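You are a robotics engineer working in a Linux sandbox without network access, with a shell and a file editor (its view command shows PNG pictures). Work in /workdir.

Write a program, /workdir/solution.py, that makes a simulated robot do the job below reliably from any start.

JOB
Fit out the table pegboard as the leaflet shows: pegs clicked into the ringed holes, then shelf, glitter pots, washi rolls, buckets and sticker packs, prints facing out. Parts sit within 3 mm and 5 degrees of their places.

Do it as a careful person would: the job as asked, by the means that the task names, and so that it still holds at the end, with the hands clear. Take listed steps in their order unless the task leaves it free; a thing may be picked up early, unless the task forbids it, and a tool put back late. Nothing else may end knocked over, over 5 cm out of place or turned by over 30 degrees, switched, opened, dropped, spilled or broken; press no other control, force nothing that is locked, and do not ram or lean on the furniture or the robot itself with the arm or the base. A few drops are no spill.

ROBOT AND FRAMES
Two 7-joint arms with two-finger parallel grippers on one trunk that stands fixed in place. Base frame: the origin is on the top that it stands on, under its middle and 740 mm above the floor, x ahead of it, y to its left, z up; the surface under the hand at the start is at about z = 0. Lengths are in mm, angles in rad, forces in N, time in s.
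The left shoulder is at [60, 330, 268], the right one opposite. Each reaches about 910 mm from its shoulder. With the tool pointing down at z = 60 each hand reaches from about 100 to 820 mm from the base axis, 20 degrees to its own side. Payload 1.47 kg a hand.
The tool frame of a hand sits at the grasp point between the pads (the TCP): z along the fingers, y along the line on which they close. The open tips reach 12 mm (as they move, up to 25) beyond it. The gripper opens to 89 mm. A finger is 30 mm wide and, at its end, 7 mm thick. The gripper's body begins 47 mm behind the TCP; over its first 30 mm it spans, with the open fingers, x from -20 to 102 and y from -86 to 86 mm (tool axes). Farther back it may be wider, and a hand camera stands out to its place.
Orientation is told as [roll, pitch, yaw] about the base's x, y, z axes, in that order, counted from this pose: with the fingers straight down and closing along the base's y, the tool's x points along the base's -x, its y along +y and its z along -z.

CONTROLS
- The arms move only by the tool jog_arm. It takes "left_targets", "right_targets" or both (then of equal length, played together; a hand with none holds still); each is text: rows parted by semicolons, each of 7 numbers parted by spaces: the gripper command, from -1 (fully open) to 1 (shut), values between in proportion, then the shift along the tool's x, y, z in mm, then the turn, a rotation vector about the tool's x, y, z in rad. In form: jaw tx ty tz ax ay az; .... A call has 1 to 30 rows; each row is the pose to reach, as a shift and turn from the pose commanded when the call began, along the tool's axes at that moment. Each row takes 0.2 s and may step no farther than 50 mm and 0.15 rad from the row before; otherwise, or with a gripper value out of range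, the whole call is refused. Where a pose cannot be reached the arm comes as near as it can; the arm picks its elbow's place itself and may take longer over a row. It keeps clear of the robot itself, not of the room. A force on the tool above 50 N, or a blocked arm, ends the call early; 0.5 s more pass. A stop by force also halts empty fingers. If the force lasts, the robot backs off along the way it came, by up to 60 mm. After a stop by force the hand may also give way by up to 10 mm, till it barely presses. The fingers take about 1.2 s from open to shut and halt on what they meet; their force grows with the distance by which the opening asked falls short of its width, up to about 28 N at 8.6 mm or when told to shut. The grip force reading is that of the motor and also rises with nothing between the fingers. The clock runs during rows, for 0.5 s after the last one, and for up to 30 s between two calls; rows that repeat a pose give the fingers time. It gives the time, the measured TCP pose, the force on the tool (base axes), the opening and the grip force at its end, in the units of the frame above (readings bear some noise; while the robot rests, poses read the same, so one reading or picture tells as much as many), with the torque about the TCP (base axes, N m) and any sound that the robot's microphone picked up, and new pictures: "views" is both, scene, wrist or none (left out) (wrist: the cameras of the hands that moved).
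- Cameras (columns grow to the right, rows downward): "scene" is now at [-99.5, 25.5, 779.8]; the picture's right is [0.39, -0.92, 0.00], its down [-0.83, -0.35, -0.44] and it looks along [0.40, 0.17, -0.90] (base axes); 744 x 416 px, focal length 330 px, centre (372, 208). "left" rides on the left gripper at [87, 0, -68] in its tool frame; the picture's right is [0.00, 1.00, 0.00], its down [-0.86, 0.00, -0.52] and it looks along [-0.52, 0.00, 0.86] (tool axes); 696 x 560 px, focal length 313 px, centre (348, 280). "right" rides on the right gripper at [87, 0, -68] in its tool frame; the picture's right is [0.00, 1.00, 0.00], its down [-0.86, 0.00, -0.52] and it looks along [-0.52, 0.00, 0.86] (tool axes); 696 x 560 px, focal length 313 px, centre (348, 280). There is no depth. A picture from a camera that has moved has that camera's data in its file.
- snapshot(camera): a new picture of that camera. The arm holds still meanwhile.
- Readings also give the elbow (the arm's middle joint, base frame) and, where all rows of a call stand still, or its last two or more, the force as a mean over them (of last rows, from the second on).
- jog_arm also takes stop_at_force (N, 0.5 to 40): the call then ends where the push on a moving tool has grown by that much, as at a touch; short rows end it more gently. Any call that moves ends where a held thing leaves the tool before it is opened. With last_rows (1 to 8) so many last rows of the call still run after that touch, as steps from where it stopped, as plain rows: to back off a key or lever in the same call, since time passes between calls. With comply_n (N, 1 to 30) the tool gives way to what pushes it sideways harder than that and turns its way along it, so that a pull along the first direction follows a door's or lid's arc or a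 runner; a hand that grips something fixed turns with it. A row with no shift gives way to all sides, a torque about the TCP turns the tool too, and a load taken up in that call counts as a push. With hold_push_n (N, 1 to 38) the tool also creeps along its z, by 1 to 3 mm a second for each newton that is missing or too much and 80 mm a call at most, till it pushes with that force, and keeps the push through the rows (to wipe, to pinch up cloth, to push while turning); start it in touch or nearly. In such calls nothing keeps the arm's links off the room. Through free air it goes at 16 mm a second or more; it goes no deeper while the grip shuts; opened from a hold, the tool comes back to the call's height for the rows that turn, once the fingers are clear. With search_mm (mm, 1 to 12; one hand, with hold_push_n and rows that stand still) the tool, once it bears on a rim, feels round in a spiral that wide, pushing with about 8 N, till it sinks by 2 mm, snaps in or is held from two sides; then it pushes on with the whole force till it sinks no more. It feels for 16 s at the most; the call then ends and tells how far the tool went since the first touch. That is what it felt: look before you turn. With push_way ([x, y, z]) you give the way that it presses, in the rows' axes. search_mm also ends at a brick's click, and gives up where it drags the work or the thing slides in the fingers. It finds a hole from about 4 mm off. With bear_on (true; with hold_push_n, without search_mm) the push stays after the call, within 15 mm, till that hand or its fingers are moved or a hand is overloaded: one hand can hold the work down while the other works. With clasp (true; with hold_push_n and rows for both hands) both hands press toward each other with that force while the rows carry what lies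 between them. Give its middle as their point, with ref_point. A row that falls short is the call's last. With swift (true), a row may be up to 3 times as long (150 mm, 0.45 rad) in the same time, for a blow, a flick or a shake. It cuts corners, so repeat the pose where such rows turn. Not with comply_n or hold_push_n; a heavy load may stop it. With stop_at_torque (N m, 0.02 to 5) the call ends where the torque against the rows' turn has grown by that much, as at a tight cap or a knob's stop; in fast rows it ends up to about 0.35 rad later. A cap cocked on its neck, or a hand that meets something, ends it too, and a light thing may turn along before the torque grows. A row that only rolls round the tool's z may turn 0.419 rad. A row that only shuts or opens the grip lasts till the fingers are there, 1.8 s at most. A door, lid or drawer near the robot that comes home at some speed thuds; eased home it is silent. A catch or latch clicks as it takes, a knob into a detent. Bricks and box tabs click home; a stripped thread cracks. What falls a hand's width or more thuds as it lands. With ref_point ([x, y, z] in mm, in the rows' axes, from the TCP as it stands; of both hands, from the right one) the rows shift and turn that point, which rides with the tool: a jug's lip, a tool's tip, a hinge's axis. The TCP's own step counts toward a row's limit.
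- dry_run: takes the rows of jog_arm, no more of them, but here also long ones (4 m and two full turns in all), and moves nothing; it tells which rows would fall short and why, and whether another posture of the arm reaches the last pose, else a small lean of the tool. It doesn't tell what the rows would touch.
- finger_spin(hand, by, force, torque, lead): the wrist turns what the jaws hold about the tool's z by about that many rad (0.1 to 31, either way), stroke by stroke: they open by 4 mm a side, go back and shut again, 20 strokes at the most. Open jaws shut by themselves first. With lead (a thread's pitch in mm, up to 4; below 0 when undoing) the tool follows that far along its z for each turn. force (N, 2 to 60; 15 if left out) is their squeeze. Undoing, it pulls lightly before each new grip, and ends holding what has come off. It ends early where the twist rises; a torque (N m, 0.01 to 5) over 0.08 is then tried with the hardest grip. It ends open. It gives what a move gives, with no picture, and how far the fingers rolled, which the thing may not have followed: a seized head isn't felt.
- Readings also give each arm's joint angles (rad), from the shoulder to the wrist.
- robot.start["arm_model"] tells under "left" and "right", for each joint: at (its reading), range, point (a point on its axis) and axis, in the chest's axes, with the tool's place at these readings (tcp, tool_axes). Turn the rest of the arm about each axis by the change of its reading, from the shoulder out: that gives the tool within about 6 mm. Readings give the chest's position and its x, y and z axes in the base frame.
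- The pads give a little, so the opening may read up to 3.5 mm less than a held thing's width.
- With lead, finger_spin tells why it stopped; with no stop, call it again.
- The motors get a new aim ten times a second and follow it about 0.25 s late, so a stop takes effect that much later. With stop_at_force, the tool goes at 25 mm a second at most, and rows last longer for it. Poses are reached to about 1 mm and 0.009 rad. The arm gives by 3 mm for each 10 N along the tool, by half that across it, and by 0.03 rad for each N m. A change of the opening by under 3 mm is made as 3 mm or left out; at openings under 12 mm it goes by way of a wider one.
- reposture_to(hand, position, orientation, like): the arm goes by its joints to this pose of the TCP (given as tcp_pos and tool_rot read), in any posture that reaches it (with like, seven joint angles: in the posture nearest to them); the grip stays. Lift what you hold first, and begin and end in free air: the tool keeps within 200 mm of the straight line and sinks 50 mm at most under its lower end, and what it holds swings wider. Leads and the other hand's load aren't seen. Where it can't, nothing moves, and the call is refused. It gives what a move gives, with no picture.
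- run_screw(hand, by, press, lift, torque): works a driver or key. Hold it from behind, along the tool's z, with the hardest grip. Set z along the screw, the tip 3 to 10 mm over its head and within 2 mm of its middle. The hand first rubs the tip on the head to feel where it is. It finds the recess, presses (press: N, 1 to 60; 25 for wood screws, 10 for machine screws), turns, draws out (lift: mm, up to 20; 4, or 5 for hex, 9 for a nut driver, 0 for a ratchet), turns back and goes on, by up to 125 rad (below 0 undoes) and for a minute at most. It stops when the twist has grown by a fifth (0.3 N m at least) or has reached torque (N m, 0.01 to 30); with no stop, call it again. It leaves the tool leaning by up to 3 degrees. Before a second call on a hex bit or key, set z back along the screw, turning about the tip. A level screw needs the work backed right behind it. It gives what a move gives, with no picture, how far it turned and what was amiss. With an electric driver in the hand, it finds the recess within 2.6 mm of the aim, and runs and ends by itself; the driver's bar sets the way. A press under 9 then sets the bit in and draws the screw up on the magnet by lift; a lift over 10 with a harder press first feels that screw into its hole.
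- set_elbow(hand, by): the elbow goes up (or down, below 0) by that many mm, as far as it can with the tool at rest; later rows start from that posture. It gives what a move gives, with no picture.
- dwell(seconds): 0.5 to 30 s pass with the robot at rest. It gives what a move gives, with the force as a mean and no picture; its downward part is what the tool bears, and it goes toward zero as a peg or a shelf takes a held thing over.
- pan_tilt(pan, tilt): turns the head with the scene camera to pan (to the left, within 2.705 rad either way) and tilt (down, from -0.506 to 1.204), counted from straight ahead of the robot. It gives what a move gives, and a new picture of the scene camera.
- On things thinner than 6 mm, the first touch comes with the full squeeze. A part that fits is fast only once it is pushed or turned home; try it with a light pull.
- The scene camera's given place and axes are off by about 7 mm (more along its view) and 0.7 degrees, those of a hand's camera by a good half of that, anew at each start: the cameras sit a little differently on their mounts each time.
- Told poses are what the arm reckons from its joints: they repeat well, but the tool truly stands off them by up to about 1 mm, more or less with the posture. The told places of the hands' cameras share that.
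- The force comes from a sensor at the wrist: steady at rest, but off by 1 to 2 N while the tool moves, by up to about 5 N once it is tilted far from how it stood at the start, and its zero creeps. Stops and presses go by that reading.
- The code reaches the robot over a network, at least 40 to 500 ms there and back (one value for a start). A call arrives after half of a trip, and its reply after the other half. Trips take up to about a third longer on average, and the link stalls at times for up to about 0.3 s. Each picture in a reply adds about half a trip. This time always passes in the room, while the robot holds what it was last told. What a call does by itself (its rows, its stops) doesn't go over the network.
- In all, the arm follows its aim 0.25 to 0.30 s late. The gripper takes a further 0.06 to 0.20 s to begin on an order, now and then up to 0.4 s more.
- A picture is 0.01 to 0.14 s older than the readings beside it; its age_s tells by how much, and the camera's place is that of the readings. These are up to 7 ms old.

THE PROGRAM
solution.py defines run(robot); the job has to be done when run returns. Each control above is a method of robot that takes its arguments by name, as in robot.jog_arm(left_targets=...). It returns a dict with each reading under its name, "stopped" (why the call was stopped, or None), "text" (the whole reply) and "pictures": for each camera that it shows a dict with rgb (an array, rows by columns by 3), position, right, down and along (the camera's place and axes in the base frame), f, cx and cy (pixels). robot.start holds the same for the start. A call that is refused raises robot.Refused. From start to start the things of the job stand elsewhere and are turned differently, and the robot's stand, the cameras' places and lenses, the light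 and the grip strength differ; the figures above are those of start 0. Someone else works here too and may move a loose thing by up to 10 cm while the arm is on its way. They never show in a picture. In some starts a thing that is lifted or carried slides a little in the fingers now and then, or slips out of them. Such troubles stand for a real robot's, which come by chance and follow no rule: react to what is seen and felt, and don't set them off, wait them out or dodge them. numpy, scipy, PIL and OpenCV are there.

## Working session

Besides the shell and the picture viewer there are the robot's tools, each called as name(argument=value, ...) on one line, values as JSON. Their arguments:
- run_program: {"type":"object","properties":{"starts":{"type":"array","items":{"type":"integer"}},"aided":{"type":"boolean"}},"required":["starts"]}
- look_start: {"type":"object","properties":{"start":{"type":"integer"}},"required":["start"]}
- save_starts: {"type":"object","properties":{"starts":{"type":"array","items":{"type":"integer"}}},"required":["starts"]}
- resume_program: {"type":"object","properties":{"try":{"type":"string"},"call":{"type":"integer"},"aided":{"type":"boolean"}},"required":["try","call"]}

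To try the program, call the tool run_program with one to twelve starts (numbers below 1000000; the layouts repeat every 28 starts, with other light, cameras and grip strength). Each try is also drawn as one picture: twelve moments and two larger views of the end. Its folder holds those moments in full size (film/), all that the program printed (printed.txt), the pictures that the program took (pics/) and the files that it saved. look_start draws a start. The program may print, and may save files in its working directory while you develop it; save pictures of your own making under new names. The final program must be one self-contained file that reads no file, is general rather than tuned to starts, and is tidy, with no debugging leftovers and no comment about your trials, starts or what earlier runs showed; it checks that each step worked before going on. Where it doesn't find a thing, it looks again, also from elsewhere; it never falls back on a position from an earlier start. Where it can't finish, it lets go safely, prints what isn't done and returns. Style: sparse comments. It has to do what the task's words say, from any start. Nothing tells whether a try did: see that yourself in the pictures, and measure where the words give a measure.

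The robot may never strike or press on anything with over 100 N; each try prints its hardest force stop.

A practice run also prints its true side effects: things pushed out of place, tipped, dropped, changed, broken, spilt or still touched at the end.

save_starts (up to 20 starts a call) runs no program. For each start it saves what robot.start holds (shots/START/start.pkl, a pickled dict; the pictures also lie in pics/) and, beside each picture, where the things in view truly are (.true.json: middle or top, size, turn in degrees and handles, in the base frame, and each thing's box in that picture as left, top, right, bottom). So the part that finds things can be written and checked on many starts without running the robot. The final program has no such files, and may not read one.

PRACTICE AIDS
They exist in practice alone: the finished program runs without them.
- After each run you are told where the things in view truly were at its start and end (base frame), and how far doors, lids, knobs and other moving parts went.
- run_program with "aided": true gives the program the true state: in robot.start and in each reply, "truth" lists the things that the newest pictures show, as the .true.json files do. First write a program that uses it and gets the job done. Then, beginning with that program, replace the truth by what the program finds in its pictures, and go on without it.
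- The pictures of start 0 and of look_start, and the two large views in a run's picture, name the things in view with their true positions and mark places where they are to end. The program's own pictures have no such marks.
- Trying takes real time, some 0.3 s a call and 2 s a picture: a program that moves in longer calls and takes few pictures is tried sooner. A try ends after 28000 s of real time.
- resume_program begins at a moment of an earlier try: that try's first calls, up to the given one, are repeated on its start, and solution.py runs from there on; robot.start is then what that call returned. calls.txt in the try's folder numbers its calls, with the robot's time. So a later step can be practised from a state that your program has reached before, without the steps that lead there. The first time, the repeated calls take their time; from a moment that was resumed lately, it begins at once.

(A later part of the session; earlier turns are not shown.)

```bash
cd /workdir && cat parts/90_job.py
```

```text
# ---------------------------------------------------------------- the job

Hold = namedtuple("Hold", "hand part grasp")
STEADY = np.array([1.5, 0.8, 1.5, 0.01, 0.02, 0.01])
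SLIDING = np.array([4, 0.5, 4, 0.012, 0.12, 0.012])
HANGING = np.array([4, 1.5, 1.5, 0.05, 0.05, 0.07])
TIPPED = np.array([7, 7, 3, 0.3, 0.3, 1.5])
TOUCH, SQUEEZE, CLICK, PRESS = 6.0, 12.0, 18.0, 26.0
PECKS = np.vstack([0 * Z, 1.6 * ring_of(6), 3.0 * ring_of(12)])
THREADS = [0 * Y, 2.5 * Y, -2.5 * Y, 2.5 * Z, -2.5 * Z]


class Job:
    def __init__(self, robot):
        self.rig = Rig(robot)
        self.eyes = Eyes(self.rig)
        self.stock = Stock(self.rig, self.eyes)
        self.planner = Planner(self.rig, self.stock)
        self.hold = None

    # ---- holding

    def keep(self, hand, part, grasp):
        self.hold = Hold(hand, part, grasp)
        self.rig.load[hand] = placed(inv(grasp.pose), part.kind.load)
        part.socket, part.hung, part.fallen = None, False, False
        self.stock.note(part, None)

    def held_pose(self):
        return self.rig.tool(self.hold.hand) @ inv(self.hold.grasp.pose)

    def grips(self, hand, grasp):
        return max(grasp.width - 4.5, 0.8) < self.rig.opening(hand) < grasp.width + 3.5

    def assure(self):
        if not self.grips(self.hold.hand, self.hold.grasp):
            raise Trouble("it slipped out of the fingers")

    def let_go(self):
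        self.assure()
        hand, part, grasp = self.hold
        self.stock.note(part, self.held_pose())
        self.rig.jog(hand, opening=grasp.gape, rest=3)
        self.hold, self.rig.load[hand] = None, NO_LOAD

    def leave(self):
        """Lets go of a part that rests on the table, and draws back."""
        hand, part, _ = self.hold
        self.let_go()
        part.fallen = True
        self.rig.jog(hand, [back(self.rig.tool(hand), APPROACH)], step=15)

    def lose(self, part, position):
        part.last_seen, part.socket, part.doubted = position, None, []
        part.fallen, part.hung, part.done = True, False, False
        self.stock.note(part, None)

    def recover(self):
        """After a trouble: a part that has left the fingers is on its place, if it was near, or else on the table."""
        self.rig.call("dwell", seconds=1.0)
        if self.hold and not self.grips(self.hold.hand, self.hold.grasp):
            (hand, part, _), pose = self.hold, self.held_pose()
            self.hold, self.rig.load[hand] = None, NO_LOAD
            self.lose(part, pose[:3, 3])
            if gap(pose, self.stock.goal(part))[0] < 45:
                part.hung, part.fallen = True, False
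                self.stock.note(part, self.stock.goal(part))

    # ---- going up to things

    def fail(self, hand, T, why):
        self.planner.failed.append((hand, T))
        raise Trouble(why)

    def approach(self, move, opening=None, alone=True):
        if alone:
            self.rig.make_way(move.hand)
        if opening is not None:
            self.rig.jog(move.hand, opening=opening)
        try:
            self.rig.travel(move.hand, move.first, move.path[0])
        except Trouble as trouble:
            self.fail(move.hand, move.path[0], str(trouble))

    def clear_for(self, hand, part, grasp, path, margin=-0.5):
        """Makes sure that the hand can go along a path, if need be by parking the other."""
        rig, balls = self.rig, hand_balls(grasp.gape)
        if rig.hand_room(line(path), balls, [part.name]).min() < margin:
            raise Trouble("the way to it is not clear")
        if not rig.can_follow(hand, path, balls):
            rig.park(OTHER[hand])
        if not rig.can_follow(hand, path, balls, -6):
            self.fail(hand, path[0], "the arm can't follow")

    def feel(self, hand, path, force=TOUCH):
        """Goes along a path and tells whether something stopped it; the last bit is a move of its own, which makes it exact."""
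        *way, before, end = [self.rig.tool(hand), *path]
        nearly = blend(end, before, min(4 / (gap(before, end)[0] + 0.1), 0.5))
        legs = [*way, before, nearly][1:], [end]
        return any(self.rig.jog(hand, leg, step=12, rest=1, stop_at_force=force) for leg in legs) or gap(self.rig.tool(hand), end)[0] > 3

    def seize(self, hand, grasp, before, at):
        rig = self.rig
        if not self.feel(hand, [blend(at, before, 0.66), at]) or gap(rig.tool(hand), at)[0] < 3:
            rig.jog(hand, opening=grasp.width - SQUEEZE, rest=3)
            if self.grips(hand, grasp):
                return
        rig.jog(hand, opening=grasp.gape, rest=2)
        rig.jog(hand, [before], step=15)
        self.fail(hand, at, "the fingers missed it")

    # ---- looking at the work

    def watch(self, hand, part, pose, twice=True):
        """Views of a part at the fingers by this hand and the other; and what takes true poses to those this arm tells."""
        solids = self.rig.room(("floors", "surroundings", part.name))
        points = apply(pose, part.kind.edges[::len(part.kind.edges) // 12, :3])
        views = [self.eyes.view(hand), twice and self.eyes.look_across(hand, points, solids)]
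        views = list(filter(None, views))
        errors = [self.eyes.anchor(view, self.stock.hiders(part) + part.kind.at(pose)) for view in views]
        return views, errors[0]

    def measure(self, views, error):
        """Finds how the part lies in the fingers."""
        self.assure()
        hand, part, grasp = self.hold
        tool, swing = inv(error) @ self.rig.tool(hand), 1 if part.misses or part.kind in (PEG, SHELF, PACK) else 0.25
        spreads = STEADY, SLIDING * (1, 1, 1, 1, swing, 1), SLIDING * (3, 1, 3, 1, 2 * swing, 1)
        hiders = self.stock.hiders() + self.rig.solids["board"]
        pose = retrace(part.kind, part.colour, tool @ inv(grasp.pose), views, spreads, tool, hiders)
        if part.kind is SHELF:
            slid = [relocate(SHELF, part.colour, pose @ shift(x * X), views, SLIDING * (2, 1, 2, 1, 1, 1), tool, hiders)[1] for x in both(30, 60)]
            scores = outline_score(SHELF, np.array([pose, *slid]), views, hiders)
            if scores.max() > max(scores[0] + 0.1, 0.4):
                pose = slid[scores.argmax() - 1]
        self.keep(hand, part, grasp._replace(pose=inv(pose) @ tool))

    def slid(self, view, error):
        hand, part, grasp = self.hold
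        tool = inv(error) @ self.rig.tool(hand)
        pose = fit(part.kind, tool @ inv(grasp.pose), [view], SLIDING / 8, tool, (1.5, 1, 0.8))
        likely, other = relocate(part.kind, part.colour, pose, [view], SLIDING, tool)
        distance, angle = gap(part.kind.aligned(other, pose), pose)
        return distance > 2.5 or angle > 3 * DEG or likely > likeness(part.kind, part.colour, pose[None], [view])[0] + 0.08

    def examine(self):
        """Looks at the held part, a peg only where in doubt; returns what takes true poses to those that the arm tells."""
        hand, part, _ = self.hold
        if part.kind is PEG and not part.misses:
            (view,), error = self.watch(hand, part, self.held_pose(), False)
            if not self.slid(view, error):
                return error
        views, error = self.watch(hand, part, self.held_pose())
        self.measure(views, error)
        if part.kind is POT:
            shelf, hiders = self.stock.shelf, self.stock.hiders(self.stock.shelf) + POT.at(self.held_pose())
            seen = fit(SHELF, shelf.pose, views, (1, 1, 0.3, 0.004, 0.004, 0.004), shelf.pose, (2, 1.2, 0.8), hiders)
            self.stock.note(shelf, seen)
        return error

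    def check(self, part, views):
        """Finds a part on the board and judges whether it is in its place; False where it is not to be seen."""
        stock, goal = self.stock, self.stock.goal(part)
        likely, pose = relocate(part.kind, part.colour, part.pose, views, HANGING, self.eyes.board, stock.hiders(part))
        part.done = False
        if likely < part.kind.sure - 0.15:
            return False
        if part.kind is POT and relocate(POT, part.colour, goal @ ON_SIDE, views, TIPPED, solids=stock.hiders(part), count=2500)[0] > likely + 0.04:
            return False
        stock.note(part, part.kind.aligned(pose, goal))
        miss, angle = (part.pose - goal)[:3, 3] @ self.eyes.board[:3, :3], gap(part.pose, goal)[1]
        limits, turned = ((4, 4, 3), 6) if part.kind is POT else ((2.1, 3, 3), 3.4) if part.mends < 2 else ((2.8, 3, 3), 4.6)
        part.done, part.trouble = (abs(miss) < limits).all() and angle < turned * DEG, "it is off its place"
        return True

    # ---- the steps

    def pick(self, part, plan):
        rig, stock, hand, grasp = self.rig, self.stock, plan.hand, plan.grasp
        self.approach(plan.move, grasp.gape)
        views = list(filter(None, [self.eyes.view(hand), part.socket is None and self.eyes.look_beside(hand)]))
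        if not stock.confirm(part, views):
            stock.doubt(part)
            stock.seek(part)
            raise Trouble("it was not where it had been")
        stock.review(views, part.fallen)
        before, at, lifted = path = self.planner.pick_paths(part, grasp)[plan.move.index]
        self.clear_for(hand, part, grasp, path, BRUSH - 1 if part.fallen else -0.5)
        stock.doubt(part)
        self.seize(hand, grasp, before, at)
        snag = 4 if part.fallen else BUMP
        self.keep(hand, part, grasp)
        if rig.jog(hand, [blend(at, lifted, 0.3)], step=4, stop_at_force=snag):
            self.assure()
            rig.jog(hand, [at], step=4)
            self.leave()
            self.fail(hand, at, "it is caught")
        if rig.jog(hand, [lifted], step=15):
            raise Trouble(rig.now["stopped"])

    def slide(self, part, move):
        rig, hand, (before, start, end, _) = self.rig, move.hand, move.path
        self.approach(move, 0)
        self.planner.failed.append((hand, start))
        self.lose(part, (part.pose + end - start)[:3, 3])
        self.feel(hand, [blend(start, before, 0.4), shift(3 * Z) @ start], 4)
        tool = rig.tool(hand)
        if gap(tool, start)[0] < 9:
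            rig.jog(hand, [tool] * 5 + [shift((end - start)[:3, 3]) @ tool], step=4, hold_push_n=4, push_way=(-tool[2, :3]).tolist())
            rig.jog(hand, [shift(5 * Z) @ rig.tool(hand)], step=4)
        self.feel(hand, [back(rig.tool(hand), 40)])

    def place(self, move):
        hand, part, _ = self.hold
        self.approach(move)
        path = self.examine() @ self.planner.place_paths(part, self.hold.grasp)[move.index]
        distance, angle = gap(path[0], self.rig.tool(hand))
        if distance < 12 and angle < 8 * DEG:
            self.put_on(path)

    def put_on(self, path):
        rig, (hand, part, grasp) = self.rig, self.hold
        self.clear_for(hand, part, grasp, path)
        clicks = rig.clicks
        {PEG: self.seat, POT: self.peck}.get(part.kind, self.thread)(hand, *path[:-1])
        self.let_go()
        self.stock.note(part, self.stock.goal(part))
        part.hung = True
        rig.jog(hand, [back(rig.tool(hand), WITHDRAW)], step=12)
        if part.kind is PEG:
            part.done, part.trouble = rig.clicks > clicks, "it has not clicked in"
        else:
            self.check(part, self.watch(hand, part, part.pose)[0])

    def back_out(self, hand, path, why):
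        self.assure()
        self.hold.part.misses += 1
        self.rig.jog(hand, path, step=8)
        raise Trouble(why)

    def push(self, hand, force):
        """Pushes straight at the board and lets up. The arm yields aslant; a side force from that would jam a peg."""
        rig, inward, tool = self.rig, self.eyes.board[:3, 0], self.rig.tool(hand)
        way = unit(give(hand, rig.joints(hand), force * inward) + 3 * inward)
        rig.jog(hand, rest=15, hold_push_n=force * way @ inward, push_way=(way @ tool[:3, :3]).tolist())
        reached = rig.tool(hand)
        rig.jog(hand, [shift(give(hand, rig.joints(hand), rig.force(hand))) @ reached], step=3, rest=2)
        return reached

    def seat(self, hand, before, goal):
        rig, inward, clicks = self.rig, self.eyes.board[:3, 0], self.rig.clicks
        self.feel(hand, [before, shift(-inward * 21) @ goal])
        self.assure()
        rig.jog(hand, rest=3, hold_push_n=CLICK, search_mm=4, push_way=(inward @ goal[:3, :3]).tolist())
        if rig.clicks == clicks and (goal - rig.tool(hand))[:3, 3] @ inward < 10:
            self.push(hand, CLICK + 2)
        if rig.clicks == clicks:
            part = self.hold.part
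            part.misses += 1
            error = self.examine()
            short = (inv(error) @ self.held_pose() - self.stock.goal(part))[:3, 3] @ self.eyes.board[:3, :3]
            if short[0] < -11 or norm(short[1:]) > 4:
                self.back_out(hand, [shift(-inward * 30) @ rig.tool(hand)], "the hole was not found")

    def peck(self, hand, *path):
        """Tries spots round the goal till the pot sinks into its recess."""
        rig, (*entry, goal), heights = self.rig, path, []

        def lower(offset):
            aim, raised = shift(offset) @ goal, shift(10 * Z) @ rig.tool(hand)
            rig.jog(hand, [raised, shift((raised - aim)[2, 3] * Z) @ aim], step=4, rest=1)
            rig.jog(hand, [shift(-10 * Z) @ aim], step=2, rest=1, stop_at_force=2.5)
            self.assure()
            return (rig.tool(hand) - goal)[2, 3]

        for offset in PECKS if not self.feel(hand, entry) else ():
            heights.append(lower(offset))
            if heights[0] < 2.5 or heights[-1] < max(heights) - 7:
                return
            if heights[-1] > min(heights) + 7 and lower(PECKS[np.argmin(heights)]) < max(heights) - 7:
                return
        self.back_out(hand, [shift(20 * Z) @ rig.tool(hand)], "the recess was not found")

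    def thread(self, hand, *path):
        """Takes the part in over its peg and lowers it."""
        *entry, goal = path
        for offset in THREADS:
            way = [shift(self.eyes.board[:3, :3] @ offset) @ T for T in entry]
            if not self.feel(hand, way):
                self.feel(hand, [goal], 4)
                return
            self.assure()
            self.rig.jog(hand, way[:1], step=8)
        self.back_out(hand, entry[:1], "it does not go over the peg")

    def press(self, part, plan):
        """Pushes a peg home with the shut fingers."""
        rig, hand, inward, clicks = self.rig, plan.hand, self.eyes.board[:3, 0], self.rig.clicks
        self.approach(plan.move, 0)
        before, home = self.watch(hand, part, part.pose, False)[1] @ plan.move.path
        part.mends += 1
        touched = self.feel(hand, [before, shift(inward * 4) @ home])
        if touched:
            depth = (self.push(hand, PRESS + 3 * min(part.mends, 3)) - home)[:3, 3] @ inward
            part.done = rig.clicks > clicks or part.mends > 1 and depth > -2
        rig.jog(hand, [before], step=12)
        if not touched:
            self.lose(part, part.pose[:3, 3])

    def mend(self, part, plan):
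        """Looks closely at a part on the board, and sets it right where it is off."""
        hand, grasp = plan.hand, plan.grasp
        self.approach(plan.move, grasp.gape)
        views, error = self.watch(hand, part, part.pose)
        if not self.check(part, views):
            return self.lose(part, part.pose[:3, 3])
        if not part.done:
            part.mends += 1
            before, at, raised, *_ = path = error @ self.planner.mend_paths(part, grasp)[plan.move.index]
            self.clear_for(hand, part, grasp, path)
            self.seize(hand, grasp, before, at)
            self.keep(hand, part, grasp)
            self.feel(hand, [raised])
            self.put_on(self.examine() @ self.planner.place_paths(part, self.hold.grasp)[plan.move.index][-3:])

    def hand_over(self, meeting):
        rig, (giver, part, _) = self.rig, self.hold
        taker = OTHER[giver]
        self.approach(meeting.give)
        self.approach(meeting.take, meeting.grasp.gape, alone=False)
        self.measure([self.eyes.view(hand) for hand in HANDS], np.eye(4))
        at = self.held_pose() @ meeting.grasp.pose
        self.seize(taker, meeting.grasp, back(at, APPROACH), at)
        rig.jog(giver, opening=self.hold.grasp.gape, rest=3)
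        rig.load[giver] = NO_LOAD
        self.keep(taker, part, meeting.grasp)
        rig.jog(giver, [back(rig.tool(giver), WITHDRAW)], step=15)

    def set_down(self, move):
        hand, part, grasp = self.hold
        self.approach(move)
        at = self.examine() @ move.path[1] @ inv(grasp.pose) @ self.hold.grasp.pose
        self.feel(hand, [shift(30 * Z) @ at, shift(-(LEEWAY + 4) * Z) @ at], 4)
        self.leave()

    def carry_on(self):
        planner, (hand, part, grasp) = self.planner, self.hold
        move = planner.placing(hand, part, grasp)
        if move:
            return self.place(move)
        move = planner.relay(hand, part, grasp, planner.placers(part)) or planner.staging(hand, part, grasp)
        if not move:
            raise Trouble("no way to take it on")
        return (self.hand_over if isinstance(move, Meeting) else self.set_down)(move)

    def uncover(self, part):
        """Draws a part that can't be picked up into the open, or takes up a thing that is in the way."""
        part.shifts += 1
        move = self.planner.sliding(part)
        if move:
            return self.slide(part, move)
        other = self.planner.hindrance(part)
        plan = other and self.planner.setting_aside(other)
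        if not plan:
            raise Impasse("the hands can't get at it")
        self.pick(other, plan)

    def advance(self, part):
        """Takes the part one step nearer to its place."""
        if self.hold:
            return self.carry_on() if self.hold.part is part else self.put_away()
        if part.pose is None:
            return self.stock.seek(part)
        plan = self.planner.mending(part) if part.hung else self.planner.fetching(part)
        if not plan and not part.hung:
            self.stock.seek(part)
            plan = self.planner.fetching(part)
            if not plan and part.shifts < 8:
                return self.uncover(part)
        if not plan:
            raise Impasse("the hands can't get at it")
        return (self.pick if not part.hung else self.press if part.kind is PEG else self.mend)(part, plan)

    def put_away(self):
        """Frees the hand: the part goes on a free spot, or else straight down."""
        for careful in (True, True, False):
            if self.hold is None:
                return
            try:
                move = careful and self.planner.staging(*self.hold)
                if move:
                    self.set_down(move)
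                elif not careful:
                    hand, height = self.hold.hand, self.held_pose()[2, 3]
                    self.feel(hand, [shift(-height * Z) @ self.rig.tool(hand)])
                    self.hold.part.fallen = True
                    self.let_go()
                    self.rig.jog(hand, [shift(height * Z) @ self.rig.tool(hand)])
            except Trouble:
                self.recover()

    def work_on(self, part, patient):
        enough = min(part.troubles + 5, 15)
        for _ in range(16):
            if part.done or part.troubles >= enough or patient and self.stock.hemmed_in(part):
                break
            try:
                self.advance(part)
            except Trouble as trouble:
                part.troubles, part.trouble = part.troubles + 1, str(trouble)
                self.recover()
                if isinstance(trouble, Impasse):
                    break
        self.put_away()

    def fit_out(self):
        for kind, patient in itertools.product((PEG, SHELF, POT, ROLL, BUCKET, PACK), (True, False, False)):
            for part in self.stock.of(kind):
                if all(need.hung for need in part.needs):
                    self.work_on(part, patient)

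    def inspect(self):
        """Looks over both halves of the board; what seems amiss is no longer taken as done."""
        stock, eyes = self.stock, self.eyes
        for column in (1, 5):
            target = apply(eyes.board, hole(column, 1.4) - 30 * X)
            views = list(filter(None, (eyes.look_from(target, (24, 12, 38), 330, (a, a - 15, a + 15)) for a in (150, 210))))
            for view in views:
                eyes.anchor(view, stock.hiders())
            for part in stock.parts:
                if views and part.done and part.kind is not PEG and abs(part.pose[1, 3] - target[1]) < 2 * PITCH:
                    part.mends = max(part.mends, 2)
                    self.check(part, views)


def run(robot):
    job = Job(robot)
    try:
        job.stock.survey()
        job.fit_out()
        job.inspect()
        job.fit_out()
        for hand in HANDS:
            job.rig.make_way(hand)
    except Trouble as trouble:
        print(f"Stopped: {trouble}.")
    for part in job.stock.parts:
        if not part.done:
            print(f"Not done: {part.name} ({part.trouble}).")
```

```bash
cd /workdir && cat parts/70_stock.py parts/75_hunt.py
```

```text
# ---------------------------------------------------------------- what lies where

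class Thing:
    """Something on the table. A part has a place: its pose on the board, or on the shelf for a pot."""

    def __init__(self, name, kind, colour=None, place=None, needs=()):
        self.name, self.kind, self.colour, self.place, self.needs = name, kind, colour, place, needs
        self.pose = self.last_seen = self.socket = None
        self.fallen = self.hung = self.done = False
        self.misses = self.mends = self.searches = self.shifts = self.troubles = 0
        self.doubted = []
        self.trouble = "what it rests on is not in place"


def leaflet():
    """The parts, step by step."""
    def on(column, row, out, up, pose):
        return shift(hole(column, row) + (-out, 0, up)) @ pose

    across = turn(-Z * np.pi / 2)
    pegs = {ring: Thing(f"peg {n + 1}", PEG, "wood", on(*ring, PEG_OUT - 42.5, 0, OUT_OF_BOARD)) for n, ring in enumerate(RINGED)}
    shelf = Thing("shelf", SHELF, "wood", on(1, 2, 32, 9.5, across), [pegs[0, 2], pegs[2, 2]])
    pots = [Thing(f"{colour} pot", POT, colour, shift((x, 0, 24.5)), [shelf]) for colour, x in (("gold", -60), ("pink", 0), ("blue", 60))]
    rolls = [Thing(f"{colour} roll", ROLL, colour, on(n, 0, 32.5, -8.8, OUT_OF_BOARD), [pegs[n, 0]])
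             for n, colour in enumerate(("black", "pink", "teal"))]
    buckets = [Thing(f"{colour} bucket", BUCKET, colour, on(n, 1, 44.3, -39, across), [pegs[n, 1]]) for colour, n in (("teal", 4), ("red", 6))]
    packs = [Thing(f"{name} pack", PACK, colour, on(n, 3, 29.7, -35.5, across), [pegs[n, 3]])
             for name, colour, n in (("star", "black", 4), ("dot", "white", 6))]
    return [*pegs.values(), shelf, *pots, *rolls, *buckets, *packs]


PEG_OUT, BLOCK_SURE, IN_SIGHT = 66.6, 0.5, 0.45
RESTING = np.array([4, 4, 0.3, 0.006, 0.006, 0.1])
LEANING = np.array([4, 4, 2.5, 0.04, 0.04, 0.1])
FALLEN = np.array([4, 4, 3, 0.08, 0.08, 0.1])


class Stock:
    """Finds the things on the table and keeps the model of the room up to date."""

    def __init__(self, rig, eyes):
        self.rig, self.eyes = rig, eyes
        self.trays = self.peg_tray, self.rack_tray = Thing("peg tray", PEG_TRAY, "wood"), Thing("rack tray", RACK_TRAY, "wood")
        self.parts, self.first_views = leaflet(), []
        self.shelf = self.of(SHELF)[0]
        for peg, socket in zip(self.of(PEG), SOCKETS):
            peg.socket = socket

    def of(self, kind):
        return [part for part in self.parts if part.kind is kind]

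    def in_block(self):
        return [part for part in self.parts if part.socket is not None]

    def hemmed_in(self, part):
        """Whether a part has fallen among the pegs that stand in the block."""
        return part.fallen and part.pose is not None and any(peg.pose is not None and gap(peg.pose, part.pose)[0] < 70 for peg in self.in_block())

    def goal(self, part):
        return (self.shelf.pose if part.kind is POT else self.eyes.board) @ part.place

    def note(self, thing, pose):
        """Records where a thing is; None for one that is in the hand or lost."""
        thing.pose = pose
        thing.last_seen = thing.last_seen if pose is None else pose[:3, 3]
        self.rig.solids[thing.name] = [] if pose is None else thing.kind.at(pose)
        self.rig.solids["floors"] = [TABLE] + [box(t.pose, (*TRAY_INSIDE * 2, TRAY_FLOOR * 2)) for t in self.trays if t.pose is not None]
        if thing is self.peg_tray:
            for peg in self.in_block():
                self.note(peg, None if pose is None else pose @ peg.socket)

    def doubt(self, part):
        """What was taken for a fallen part may be something else, and a socket may be empty."""
        if part.fallen or part.socket is not None and part.troubles > 2:
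            part.doubted.append(part.pose[:3, 3])
            part.socket = None
            self.note(part, None)

    def floor(self, points):
        height = np.zeros(len(points))
        for tray in self.trays:
            if tray.pose is not None:
                height[(abs(apply(inv(tray.pose), points)[:, :2]) < TRAY_INSIDE).all(1)] = TRAY_FLOOR
        if self.peg_tray.pose is not None:
            height[(abs(apply(inv(self.peg_tray.pose @ BLOCK), points)[:, :2]) < 60).all(1)] = BLOCK_TOP
        return height

    def hiders(self, *things):
        """What may stand between a camera and the things; only one that has fallen gets behind a tray's parts or the board."""
        low = () if any(thing.fallen for thing in things) else ("board", "feet", *(tray.name for tray in self.trays))
        return self.rig.room(("floors", "surroundings", "unknown", *low, *(thing.name for thing in things)))

    def spots(self, spacing, around=None, radius=None):
        """A grid over the top in front of the board, off the robot and the fixed things."""
        points = np.array(list(itertools.product(np.arange(-630, 0, spacing), np.arange(-640, 570, spacing), [-LOWEST_ROW])))
        points = apply(self.eyes.board, points)
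        keep = points[:, 0] > -60
        if around is not None:
            keep &= norm(points[:, :2] - around[:2], axis=1) < radius
        fixed = TRUNK[:1] + list(COLUMN.values()) + self.rig.solids["surroundings"]
        return points[keep & (clearance(columns(points + 20 * Z, 0)[:, None], fixed) > 0)]

    def seeds(self, thing, around=None, radius=None):
        """The poses in which a thing may stand."""
        kind, special = thing.kind, []
        if kind is PACK and self.rack_tray.pose is not None:
            leans = [turn(Z * yaw) @ turn(-X * 7 * DEG) @ shift(47.5 * Z) for yaw in (0, np.pi)]
            special = [self.rack_tray.pose @ RACK @ shift((x, y, 0)) @ T for x in range(-80, 81, 4) for y in (-3, 0, 3) for T in leans]
        if kind is PEG and self.peg_tray.pose is not None:
            special = [self.peg_tray.pose @ socket @ T for socket in SOCKETS for T in ASKEW if not any(socket is peg.socket for peg in self.in_block())]
        rests, points = np.reshape(kind.rests, (-1, 4, 4)), self.spots(kind.spacing, around, radius)
        if thing not in self.trays and len(points):
            points[:, 2] = self.floor(points)
            points = points[clearance(columns(points + 14 * Z, 0)[:, None], self.hiders(thing)) > 0]
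        poses = np.tile(rests, (len(points), 1, 1))
        poses[:, :3, 3] += np.repeat(points, len(rests), 0)
        return np.vstack([poses, np.reshape(special, (-1, 4, 4))])

    @staticmethod
    def spread(thing):
        return FALLEN if thing.fallen else LEANING if thing.kind in (SHELF, PACK) else RESTING

    def matches(self, thing, seeds, views, count):
        """(likeness, how much of it is in sight, pose) for the best fits of a thing near the seeds."""
        kind, hiders, spread = thing.kind, self.hiders(thing), self.spread(thing)
        for likely, pose in locate(kind, thing.colour, seeds, views, spread, hiders, count) if len(seeds) and views else []:
            if kind is BUCKET:
                likely, pose = relocate(kind, thing.colour, swivelled(kind, pose, views, hiders, 90), views, spread / 2, solids=hiders)
            if self.has_room(thing, pose):
                yield likely, sum(view.outline_match(kind, pose[None], hiders)[1, 0] for view in views), pose

    def find(self, thing, views, around=None, radius=None, surer=0.0):
        """Looks for a standing thing in the views; notes it and says so where it is found."""
        for likely, seen, pose in self.matches(thing, self.seeds(thing, around, radius), views, 3):
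            if likely > thing.kind.sure + surer and seen > IN_SIGHT:
                self.note(thing, pose)
                return True
        return False

    def has_room(self, thing, pose):
        solids = self.rig.room(("floors", "surroundings", "unknown", thing.name, *(tray.name for tray in self.trays)))
        return thing in self.trays or thing.kind is PACK and thing.fallen or (clearance(placed(pose, thing.kind.load * (1, 1, 1, 0.4))[:, None], solids) < 0).mean() < 0.25

    def missing(self):
        things = [*self.trays, self.shelf, *self.of(ROLL), *self.of(BUCKET), *self.of(POT), *self.of(PACK)]
        return [thing for thing in things if thing.pose is None]

    def sweep(self, things, views, looks):
        """Looks over more and more of the table till the things are found."""
        unseen = self.spots(50)
        for look in range(looks + 1):
            things = [thing for thing in things if not self.find(thing, views)]
            if not things or look == looks:
                break
            shown = sum(view.sees(unseen) / np.maximum(norm(unseen - view.pose[:3, 3], axis=1) / 400, 1) ** 4 for view in views)
            need = np.exp(-2 * shown - (norm(apply(inv(self.eyes.board), unseen)[:, :2] + (300, 0), axis=1) / 520) ** 4)
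            target = unseen[(np.exp(-(norm(unseen[:, None] - unseen, axis=2) / 110) ** 2) @ need).argmax()]
            view = self.eyes.look_from(target, (70, 55, 88))
            views += filter(None, [view])
            unseen = unseen if view else unseen[norm(unseen - target, axis=1) > 120]

    def survey(self):
        rig, eyes = self.rig, self.eyes
        eyes.find_board()
        rig.solids["unknown"] = [box(shift((400, 0, 0)), (900, 3000, 230))]
        views = []
        for hand in ("right", "left"):
            rig.make_way(hand)
            self.first_views += eyes.study_board(hand)
            for out in (190, 400):
                target = apply(eyes.board, (-out, 260 * SIDE[hand], 15 - LOWEST_ROW))
                views += filter(None, [eyes.look_from(target, (88, 75, 62), hands=[hand])])
        for view in views + self.first_views:
            view.pose = view.told @ eyes.mount[view.camera]
        self.sweep(self.missing(), views, 5)
        self.first_views += [view.sketch() for view in views]
        del rig.solids["unknown"]

    def seek(self, thing):
        """Looks for a lost thing, or for the tray of a peg that is not in its socket."""
        thing = thing if thing.socket is None else self.peg_tray
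        self.note(thing, None)
        if thing.searches < 3 and thing in self.trays:
            views = [self.eyes.look_from(thing.last_seen, elevations) for elevations in ((88, 75, 62), (55, 45, 65)) if thing.last_seen is not None]
            self.sweep([thing], list(filter(None, views)), 5)
        elif thing.searches < 3:
            thing.fallen = True
            self.note(thing, Hunt(self, thing).run())
        if thing.pose is None:
            thing.searches += 1
            raise Impasse("it is not to be found")
        if thing.kind is PEG and self.peg_tray.pose is not None:
            thing.socket = next((s for s in SOCKETS if norm((self.peg_tray.pose @ s - thing.pose)[:3, 3]) < 6), None)
            thing.fallen = thing.socket is None

    def review(self, views, closely=False):
        """Looks afresh for the loose things that the views should show well, but do not; closely, it fits the others anew."""
        for thing in (*self.trays, *self.parts):
            if thing.pose is None or thing.hung or thing.socket is not None:
                continue
            kind, hiders, points, before = thing.kind, self.hiders(thing), apply(thing.pose, thing.kind.edges[::2, :3]), thing.pose
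            shares = [(view.sees(points) & ~view.covered(points, hiders)).mean() * (norm((view.pose - before)[:3, 3]) < 380) for view in views]
            good = [view for view, share in zip(views, shares) if share > (0.4 if closely else 0.8)]
            was = likeness(kind, thing.colour, before[None], good, True, hiders)[0] if good else 1
            if good and (closely or was < 0.4):
                likely, pose = relocate(kind, thing.colour, before, good, self.spread(thing), solids=hiders, count=400)
                if likely > max(was + 0.04, kind.sure + 0.05):
                    self.note(thing, pose)
                elif likely < 0.4 and max(shares) > 0.8 and not self.find(thing, views, before[:3, 3], 170, 0.1 * (kind is not POT)) and thing not in self.trays:
                    self.note(thing, None)
                    fallen, thing.fallen = thing.fallen, True
                    lead = max(Hunt(self, thing, views).leads(), default=NO_LEAD)
                    thing.fallen, pose = (True, lead.pose) if lead.merit > kind.sure + 0.12 else (fallen, before)
                    self.note(thing, pose)

    def confirm_block(self, views):
        sockets = [inv(BLOCK) @ peg.socket for peg in self.in_block()]
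        whole = Shape([rectangle(120, 120, BLOCK_TOP, 14)] + [moved(T, PEG.edges[:14]) for T in sockets],
                      {"wood": np.vstack([moved(T, PEG.patches["own"][6:]) for T in sockets])},
                      tubes=[np.c_[apply(T, PEG.tubes[3:, :3]), PEG.tubes[3:, 3:]] for T in sockets])
        likely, pose = relocate(whole, None, self.peg_tray.pose @ BLOCK, views, (2.5, 2.5, 0.4, 0.004, 0.004, 0.02),
                                solids=self.hiders(*self.in_block()))
        if likely > BLOCK_SURE:
            self.note(self.peg_tray, pose @ inv(BLOCK))
        return likely > BLOCK_SURE

    def levelled(self, part, likely, pose, views):
        """The pose of a fallen part, set flat on the floor where the views allow it."""
        kind, hiders, pose = part.kind, self.hiders(part), part.kind.squared(pose)
        rest = max((T for stand in kind.stands for T in stand @ kind.twins), key=lambda T: T[2, :3] @ pose[2, :3])
        flat = turn(np.cross(pose[:3, :3] @ rest[2, :3], Z)) @ pose
        flat[:3, 3] = *pose[:2, 3], self.floor(pose[None, :3, 3])[0] + rest[2, 3]
        if rest[2, :3] @ pose[2, :3] < np.cos(6 * DEG) or abs(flat - pose)[2, 3] > 3:
            return pose
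        flat = fit(kind, flat, views, RESTING * (0.5, 0.5, 0.3, 0.2, 0.2, 0.4), reaches=(2, 1.2, 0.8, 0.8), solids=hiders)
        return flat if likeness(kind, part.colour, flat[None], views, True, hiders)[0] > likely - 0.04 else pose

    def confirm(self, part, views):
        """Fits a loose part afresh in close views; False where it is not there."""
        if part.socket is not None:
            return self.confirm_block(views)
        likely, pose = relocate(part.kind, part.colour, part.pose, views, self.spread(part) * 0.6, solids=self.hiders(part))
        there = likely > min(part.kind.sure - 0.1, 0.5)
        if there:
            self.note(part, self.levelled(part, likely, pose, views) if part.fallen else pose)
        return there


# ---------------------------------------------------------------- hunting for a lost part

class Lead(namedtuple("Lead", "merit pose")):
    def __gt__(self, other):
        return self.merit > other.merit


NO_LEAD = Lead(0.0, None)
MAP_X, MAP_Y = np.arange(-622.0, 32, 4), np.arange(-640.0, 556, 4)
WILD = (3, 2.5, 2, 1.5, 1.1, 0.7)
AROUND = np.arange(-170.0, 171, 2)


class Hunt:
    """Maps where the table shows edges of the part's colour that no known thing accounts for, and tries the part there in all poses."""

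    def __init__(self, stock, part, views=()):
        self.stock, self.part, self.views, self.dismissed = stock, part, [], []
        self.random = stock.rig.random
        self.points = apply(stock.eyes.board, np.array(list(itertools.product(MAP_X, MAP_Y, [-LOWEST_ROW]))))
        self.points[:, 2] = stock.floor(self.points) + 8
        self.last_seen = apply(stock.eyes.board, -300 * X) if part.last_seen is None else part.last_seen
        self.odds = np.where(self.points[:, 0] > 40, 1, 0.2) / (1 + (norm((self.points - self.last_seen)[:, :2], axis=1) / 300) ** 2)
        self.marks, self.weights, self.shown, self.fresh = np.zeros((4, len(self.points)))
        for view in views:
            self.add(view)

    def blurred(self, values, width):
        return cv2.GaussianBlur(values.reshape(len(MAP_X), -1), (0, 0), width / 4).ravel()

    def add(self, view):
        rig, eye = self.stock.rig, view.pose[:3, 3]
        distance = norm(self.points - eye, axis=1)
        seen = np.flatnonzero(view.sees(self.points) & (distance < 600))
        free = cast(eye, unit(self.points[seen] - eye), rig.room(["floors"]) + TRUNK + list(COLUMN.values()), 4) - distance[seen]
        self.shown[seen] += (300 / distance[seen]) ** 4 * (free > -25)
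        seen = seen[free > 12]
        energy = sum((slope ** 2).sum(2) for slope in view.slopes) / view.level ** 2
        edges = (energy / (energy + 0.06 ** 2)) ** 2 * cv2.dilate(view.tint(self.part.colour), np.ones((5, 5)))
        marks = sample(cv2.GaussianBlur(edges, (0, 0), 1.6), view.pixels(apply(inv(view.pose), self.points[seen])))
        self.marks[seen] += marks * (300 / distance[seen]) ** 2
        self.weights[seen] += (300 / distance[seen]) ** 2
        self.fresh[seen] = 1
        self.views = self.views[-3:] + [view]

    def settler(self, spot):
        """What lets poses near a spot down onto whatever is there."""
        stock, kind, top = self.stock, self.part.kind, spot[2] + 70
        above = [part.name for part in stock.parts if part.hung and part.kind not in (SHELF, POT)]
        origins = np.dstack([*np.meshgrid(spot[0] + AROUND, spot[1] + AROUND, indexing="ij"), np.full((len(AROUND),) * 2, top)])
        balls = kind.load[::len(kind.load) // 60 + 1]
        radii = np.minimum(balls[:, 3] / 1.2, kind.solids[0][1].min())
        heights = top - cast(origins, -Z, stock.rig.room(("board", "surroundings", *above)))
        heights = cv2.dilate(heights, cv2.getStructuringElement(cv2.MORPH_ELLIPSE, (int(radii.min() / 3) * 2 + 1,) * 2))

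        def settle(poses):
            centres = apply(poses, balls[:, :3])
            i, j = (np.searchsorted(AROUND[:-1] + 1, centres[..., axis] - spot[axis]) for axis in (0, 1))
            poses[:, 2, 3] += (heights[i, j] + radii - centres[..., 2]).max(1)
            return poses

        return settle

    def seeds(self, spot, views, count=16000):
        """The likeliest ways in which the part may lie near a spot: let down much as it would rest, or leaning anyhow."""
        kind, colour, random = self.part.kind, self.part.colour, self.random
        settle, views, size = self.settler(spot), [view.softened() for view in views], norm(kind.load[:, :3], axis=1).max()

        def ground(poses):
            low = apply(poses, kind.edges[::5, :3])[..., 2].min(1) - spot[2]
            poses[:, 2, 3] += np.clip(low, -10, 18) - low
            return poses

        for slants, lower, rounds in (((0, 0, 0.15, 0.4), settle, (1.6, 1.1, 0.7)), ((3,), ground, WILD)):
            poses = np.array(kind.falls)[random.integers(len(kind.falls), size=count)]
            tilts = random.normal(0, 1, (count, 3)) * (1, 1, 0) * random.choice(slants, (count, 1))
            poses[:, :3, :3] = Rotation.from_rotvec(tilts).as_matrix() @ about(2, random.uniform(0, 2 * np.pi, count)) @ poses[:, :3, :3]
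            poses[:, :3, 3] = spot + random.normal(0, 10 + 0.35 * size, (count, 3))
            poses = poses[np.argsort(-likeness(kind, colour, lower(poses), views, False))[:count // 4]]
            for scale in rounds:
                poses = lower(jitter(poses[np.argsort(-likeness(kind, colour, poses, views))[:int(100 + 80 * scale)]], FALLEN * scale, 7, random))
            yield poses

    def suspicion(self, pose, views):
        """Rims and ledges look much like a peg, but were there from the start; they pass for a pack's edges only from one side."""
        stock, kind, hiders = self.stock, self.part.kind, self.stock.hiders(self.part)
        if kind is PEG:
            views = [view for view in stock.first_views if view.sees(pose[None, :3, 3])[0] and norm((view.pose - pose)[:3, 3]) < 560]
            return max(np.sqrt(outline_score(PEG, pose[None], views, hiders)[0]) - 0.27, 0) if views else 0.05
        if kind is PACK:
            *_, second, best = sorted([0, *(outline_score(PACK, pose[None], [view], hiders)[0] for view in views)])
            points = apply(pose, PACK.edges[:, :3])
            return 0.16 * max(0.75 - second / (best + 0.01), 0) + 0.015 * np.clip(np.median(stock.floor(points) - points[:, 2]) - 2, 0, 10)
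        return 0

    def search(self, spot, views):
        """The best lead near a spot. Known things of the part's colour count for little, save the block, on which a peg may lie."""
        stock, part, hiders = self.stock, self.part, self.stock.hiders(self.part)
        alike = [solid for thing in (*stock.trays, *stock.parts) if thing.colour == part.colour
                 for solid in stock.rig.solids.get(thing.name, ())[:4 if part.kind is PEG and thing is stock.peg_tray else None]]
        views = sorted((view for view in views if view.sees(spot[None])[0]), key=lambda v: norm(v.pose[:3, 3] - spot) + 300 * v.covered(spot, hiders))
        if not views:
            return NO_LEAD
        views, standing = views[:3], stock.seeds(part, spot, 50)
        standing = standing[norm(standing[:, :2, 3] - spot[:2], axis=1) < 110]
        wary = [view.wary(part.colour, alike) for view in views]
        matches = [match for seeds in self.seeds(spot, wary) for match in stock.matches(part, seeds, wary, 2)]
        if matches:
            matches += stock.matches(part, jitter(max(matches, key=lambda match: match[0])[2][None], FALLEN * (3, 3, 3, 1, 1, 1), 1500, self.random), wary, 1)
        matches = [(likely - self.suspicion(pose, views), seen, pose) for likely, seen, pose in matches]
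        matches += stock.matches(part, standing, [view.wary(part.colour) for view in views], 1)
        return max((Lead(likely * min(seen / 0.8, 1) ** 0.3 - 0.03 * sum(norm(pose[:3, 3] - p) < 15 for p in part.doubted), pose)
                    for likely, seen, pose in matches), default=NO_LEAD)

    def leads(self, count=3):
        """Tries the most marked spots of those that were shown since the last time."""
        strength = self.blurred(self.marks / (self.weights + 0.25), 14) * np.sqrt(self.odds) * (self.blurred(self.fresh, 10) > 0.2)
        self.fresh[:], spots = 0, []
        while len(spots) < count:
            for spot in self.dismissed + spots:
                strength[norm(self.points - spot, axis=1) < 55] = 0
            if strength.max() < 0.02:
                break
            spots.append(self.points[strength.argmax()])
        return [self.search(spot, self.views) for spot in spots]

    def look(self, target, elevations, distance, unlike=()):
        view = self.stock.eyes.look_from(target, elevations, distance, unlike=unlike)
        if view:
            self.add(view)
        return [view] if view else []

    def verify(self, spot):
        """Looks closely from two sides."""
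        stock, part = self.stock, self.part
        views = self.look(spot, (70, 85, 55, 40, 25), 230)
        views += self.look(spot, (50, 65, 35, 22), 230, views)
        stock.review(views, True)
        self.dismissed.append(spot)
        lead = self.search(spot, views)
        if lead.merit < part.kind.sure - 0.04:
            return NO_LEAD
        likely = likeness(part.kind, part.colour, lead.pose[None], views, True, stock.hiders(part))[0]
        return Lead(lead.merit, stock.levelled(part, likely, lead.pose, views))

    def run(self):
        """The part's pose, or None. A pack, which is easily mistaken, is taken early only where it shows clearly."""
        stock, part, leads, closer_looks, best = self.stock, self.part, [], 0, NO_LEAD
        if part.kind is POT and stock.shelf.hung and norm(self.last_seen - stock.shelf.pose[:3, 3]) < 130:
            middle = apply(stock.shelf.pose, 25 * Z)
            self.look(middle, (50, 35), 260, self.look(middle, (50, 35), 260))
            leads += [self.search(apply(stock.shelf.pose, (x, 0, 25)), self.views) for x in (-60, 0, 60)]
        below = self.points[(norm(self.points - self.last_seen, axis=1) + 1e3 * (self.points[:, 0] > stock.eyes.board[0, 3] - 80)).argmin()]
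        views = self.look(below, (80, 88, 68, 55), 330)
        views += self.look(below, (50, 40, 62), 330, views)
        stock.review(views)
        leads.append(self.search(below, views))
        if part.kind is PEG and stock.peg_tray.pose is not None:
            leads.append(self.search(apply(stock.peg_tray.pose @ BLOCK, 30 * Z), views))
        for look in range(9):
            leads += self.leads()
            bar = 0.74 - 0.05 * look if part.kind is PACK else 0
            while closer_looks < 3 + look // 2 and best.merit <= bar:
                lead = max((lead for lead in leads if lead.merit and all(norm(lead.pose[:3, 3] - spot) > 25 for spot in self.dismissed)), default=NO_LEAD)
                if lead.merit < part.kind.sure - 0.025 * look:
                    break
                closer_looks += 1
                best = max(best, self.verify(lead.pose[:3, 3]))
            if best.merit > bar:
                break
            target = self.points[self.blurred(self.odds * np.exp(-3 * self.shown), 70).argmax()]
            self.look(target, (65, 80, 50, 35, 20), 330)
            self.shown += norm(self.points - target, axis=1) < 110
        return best.pose
```

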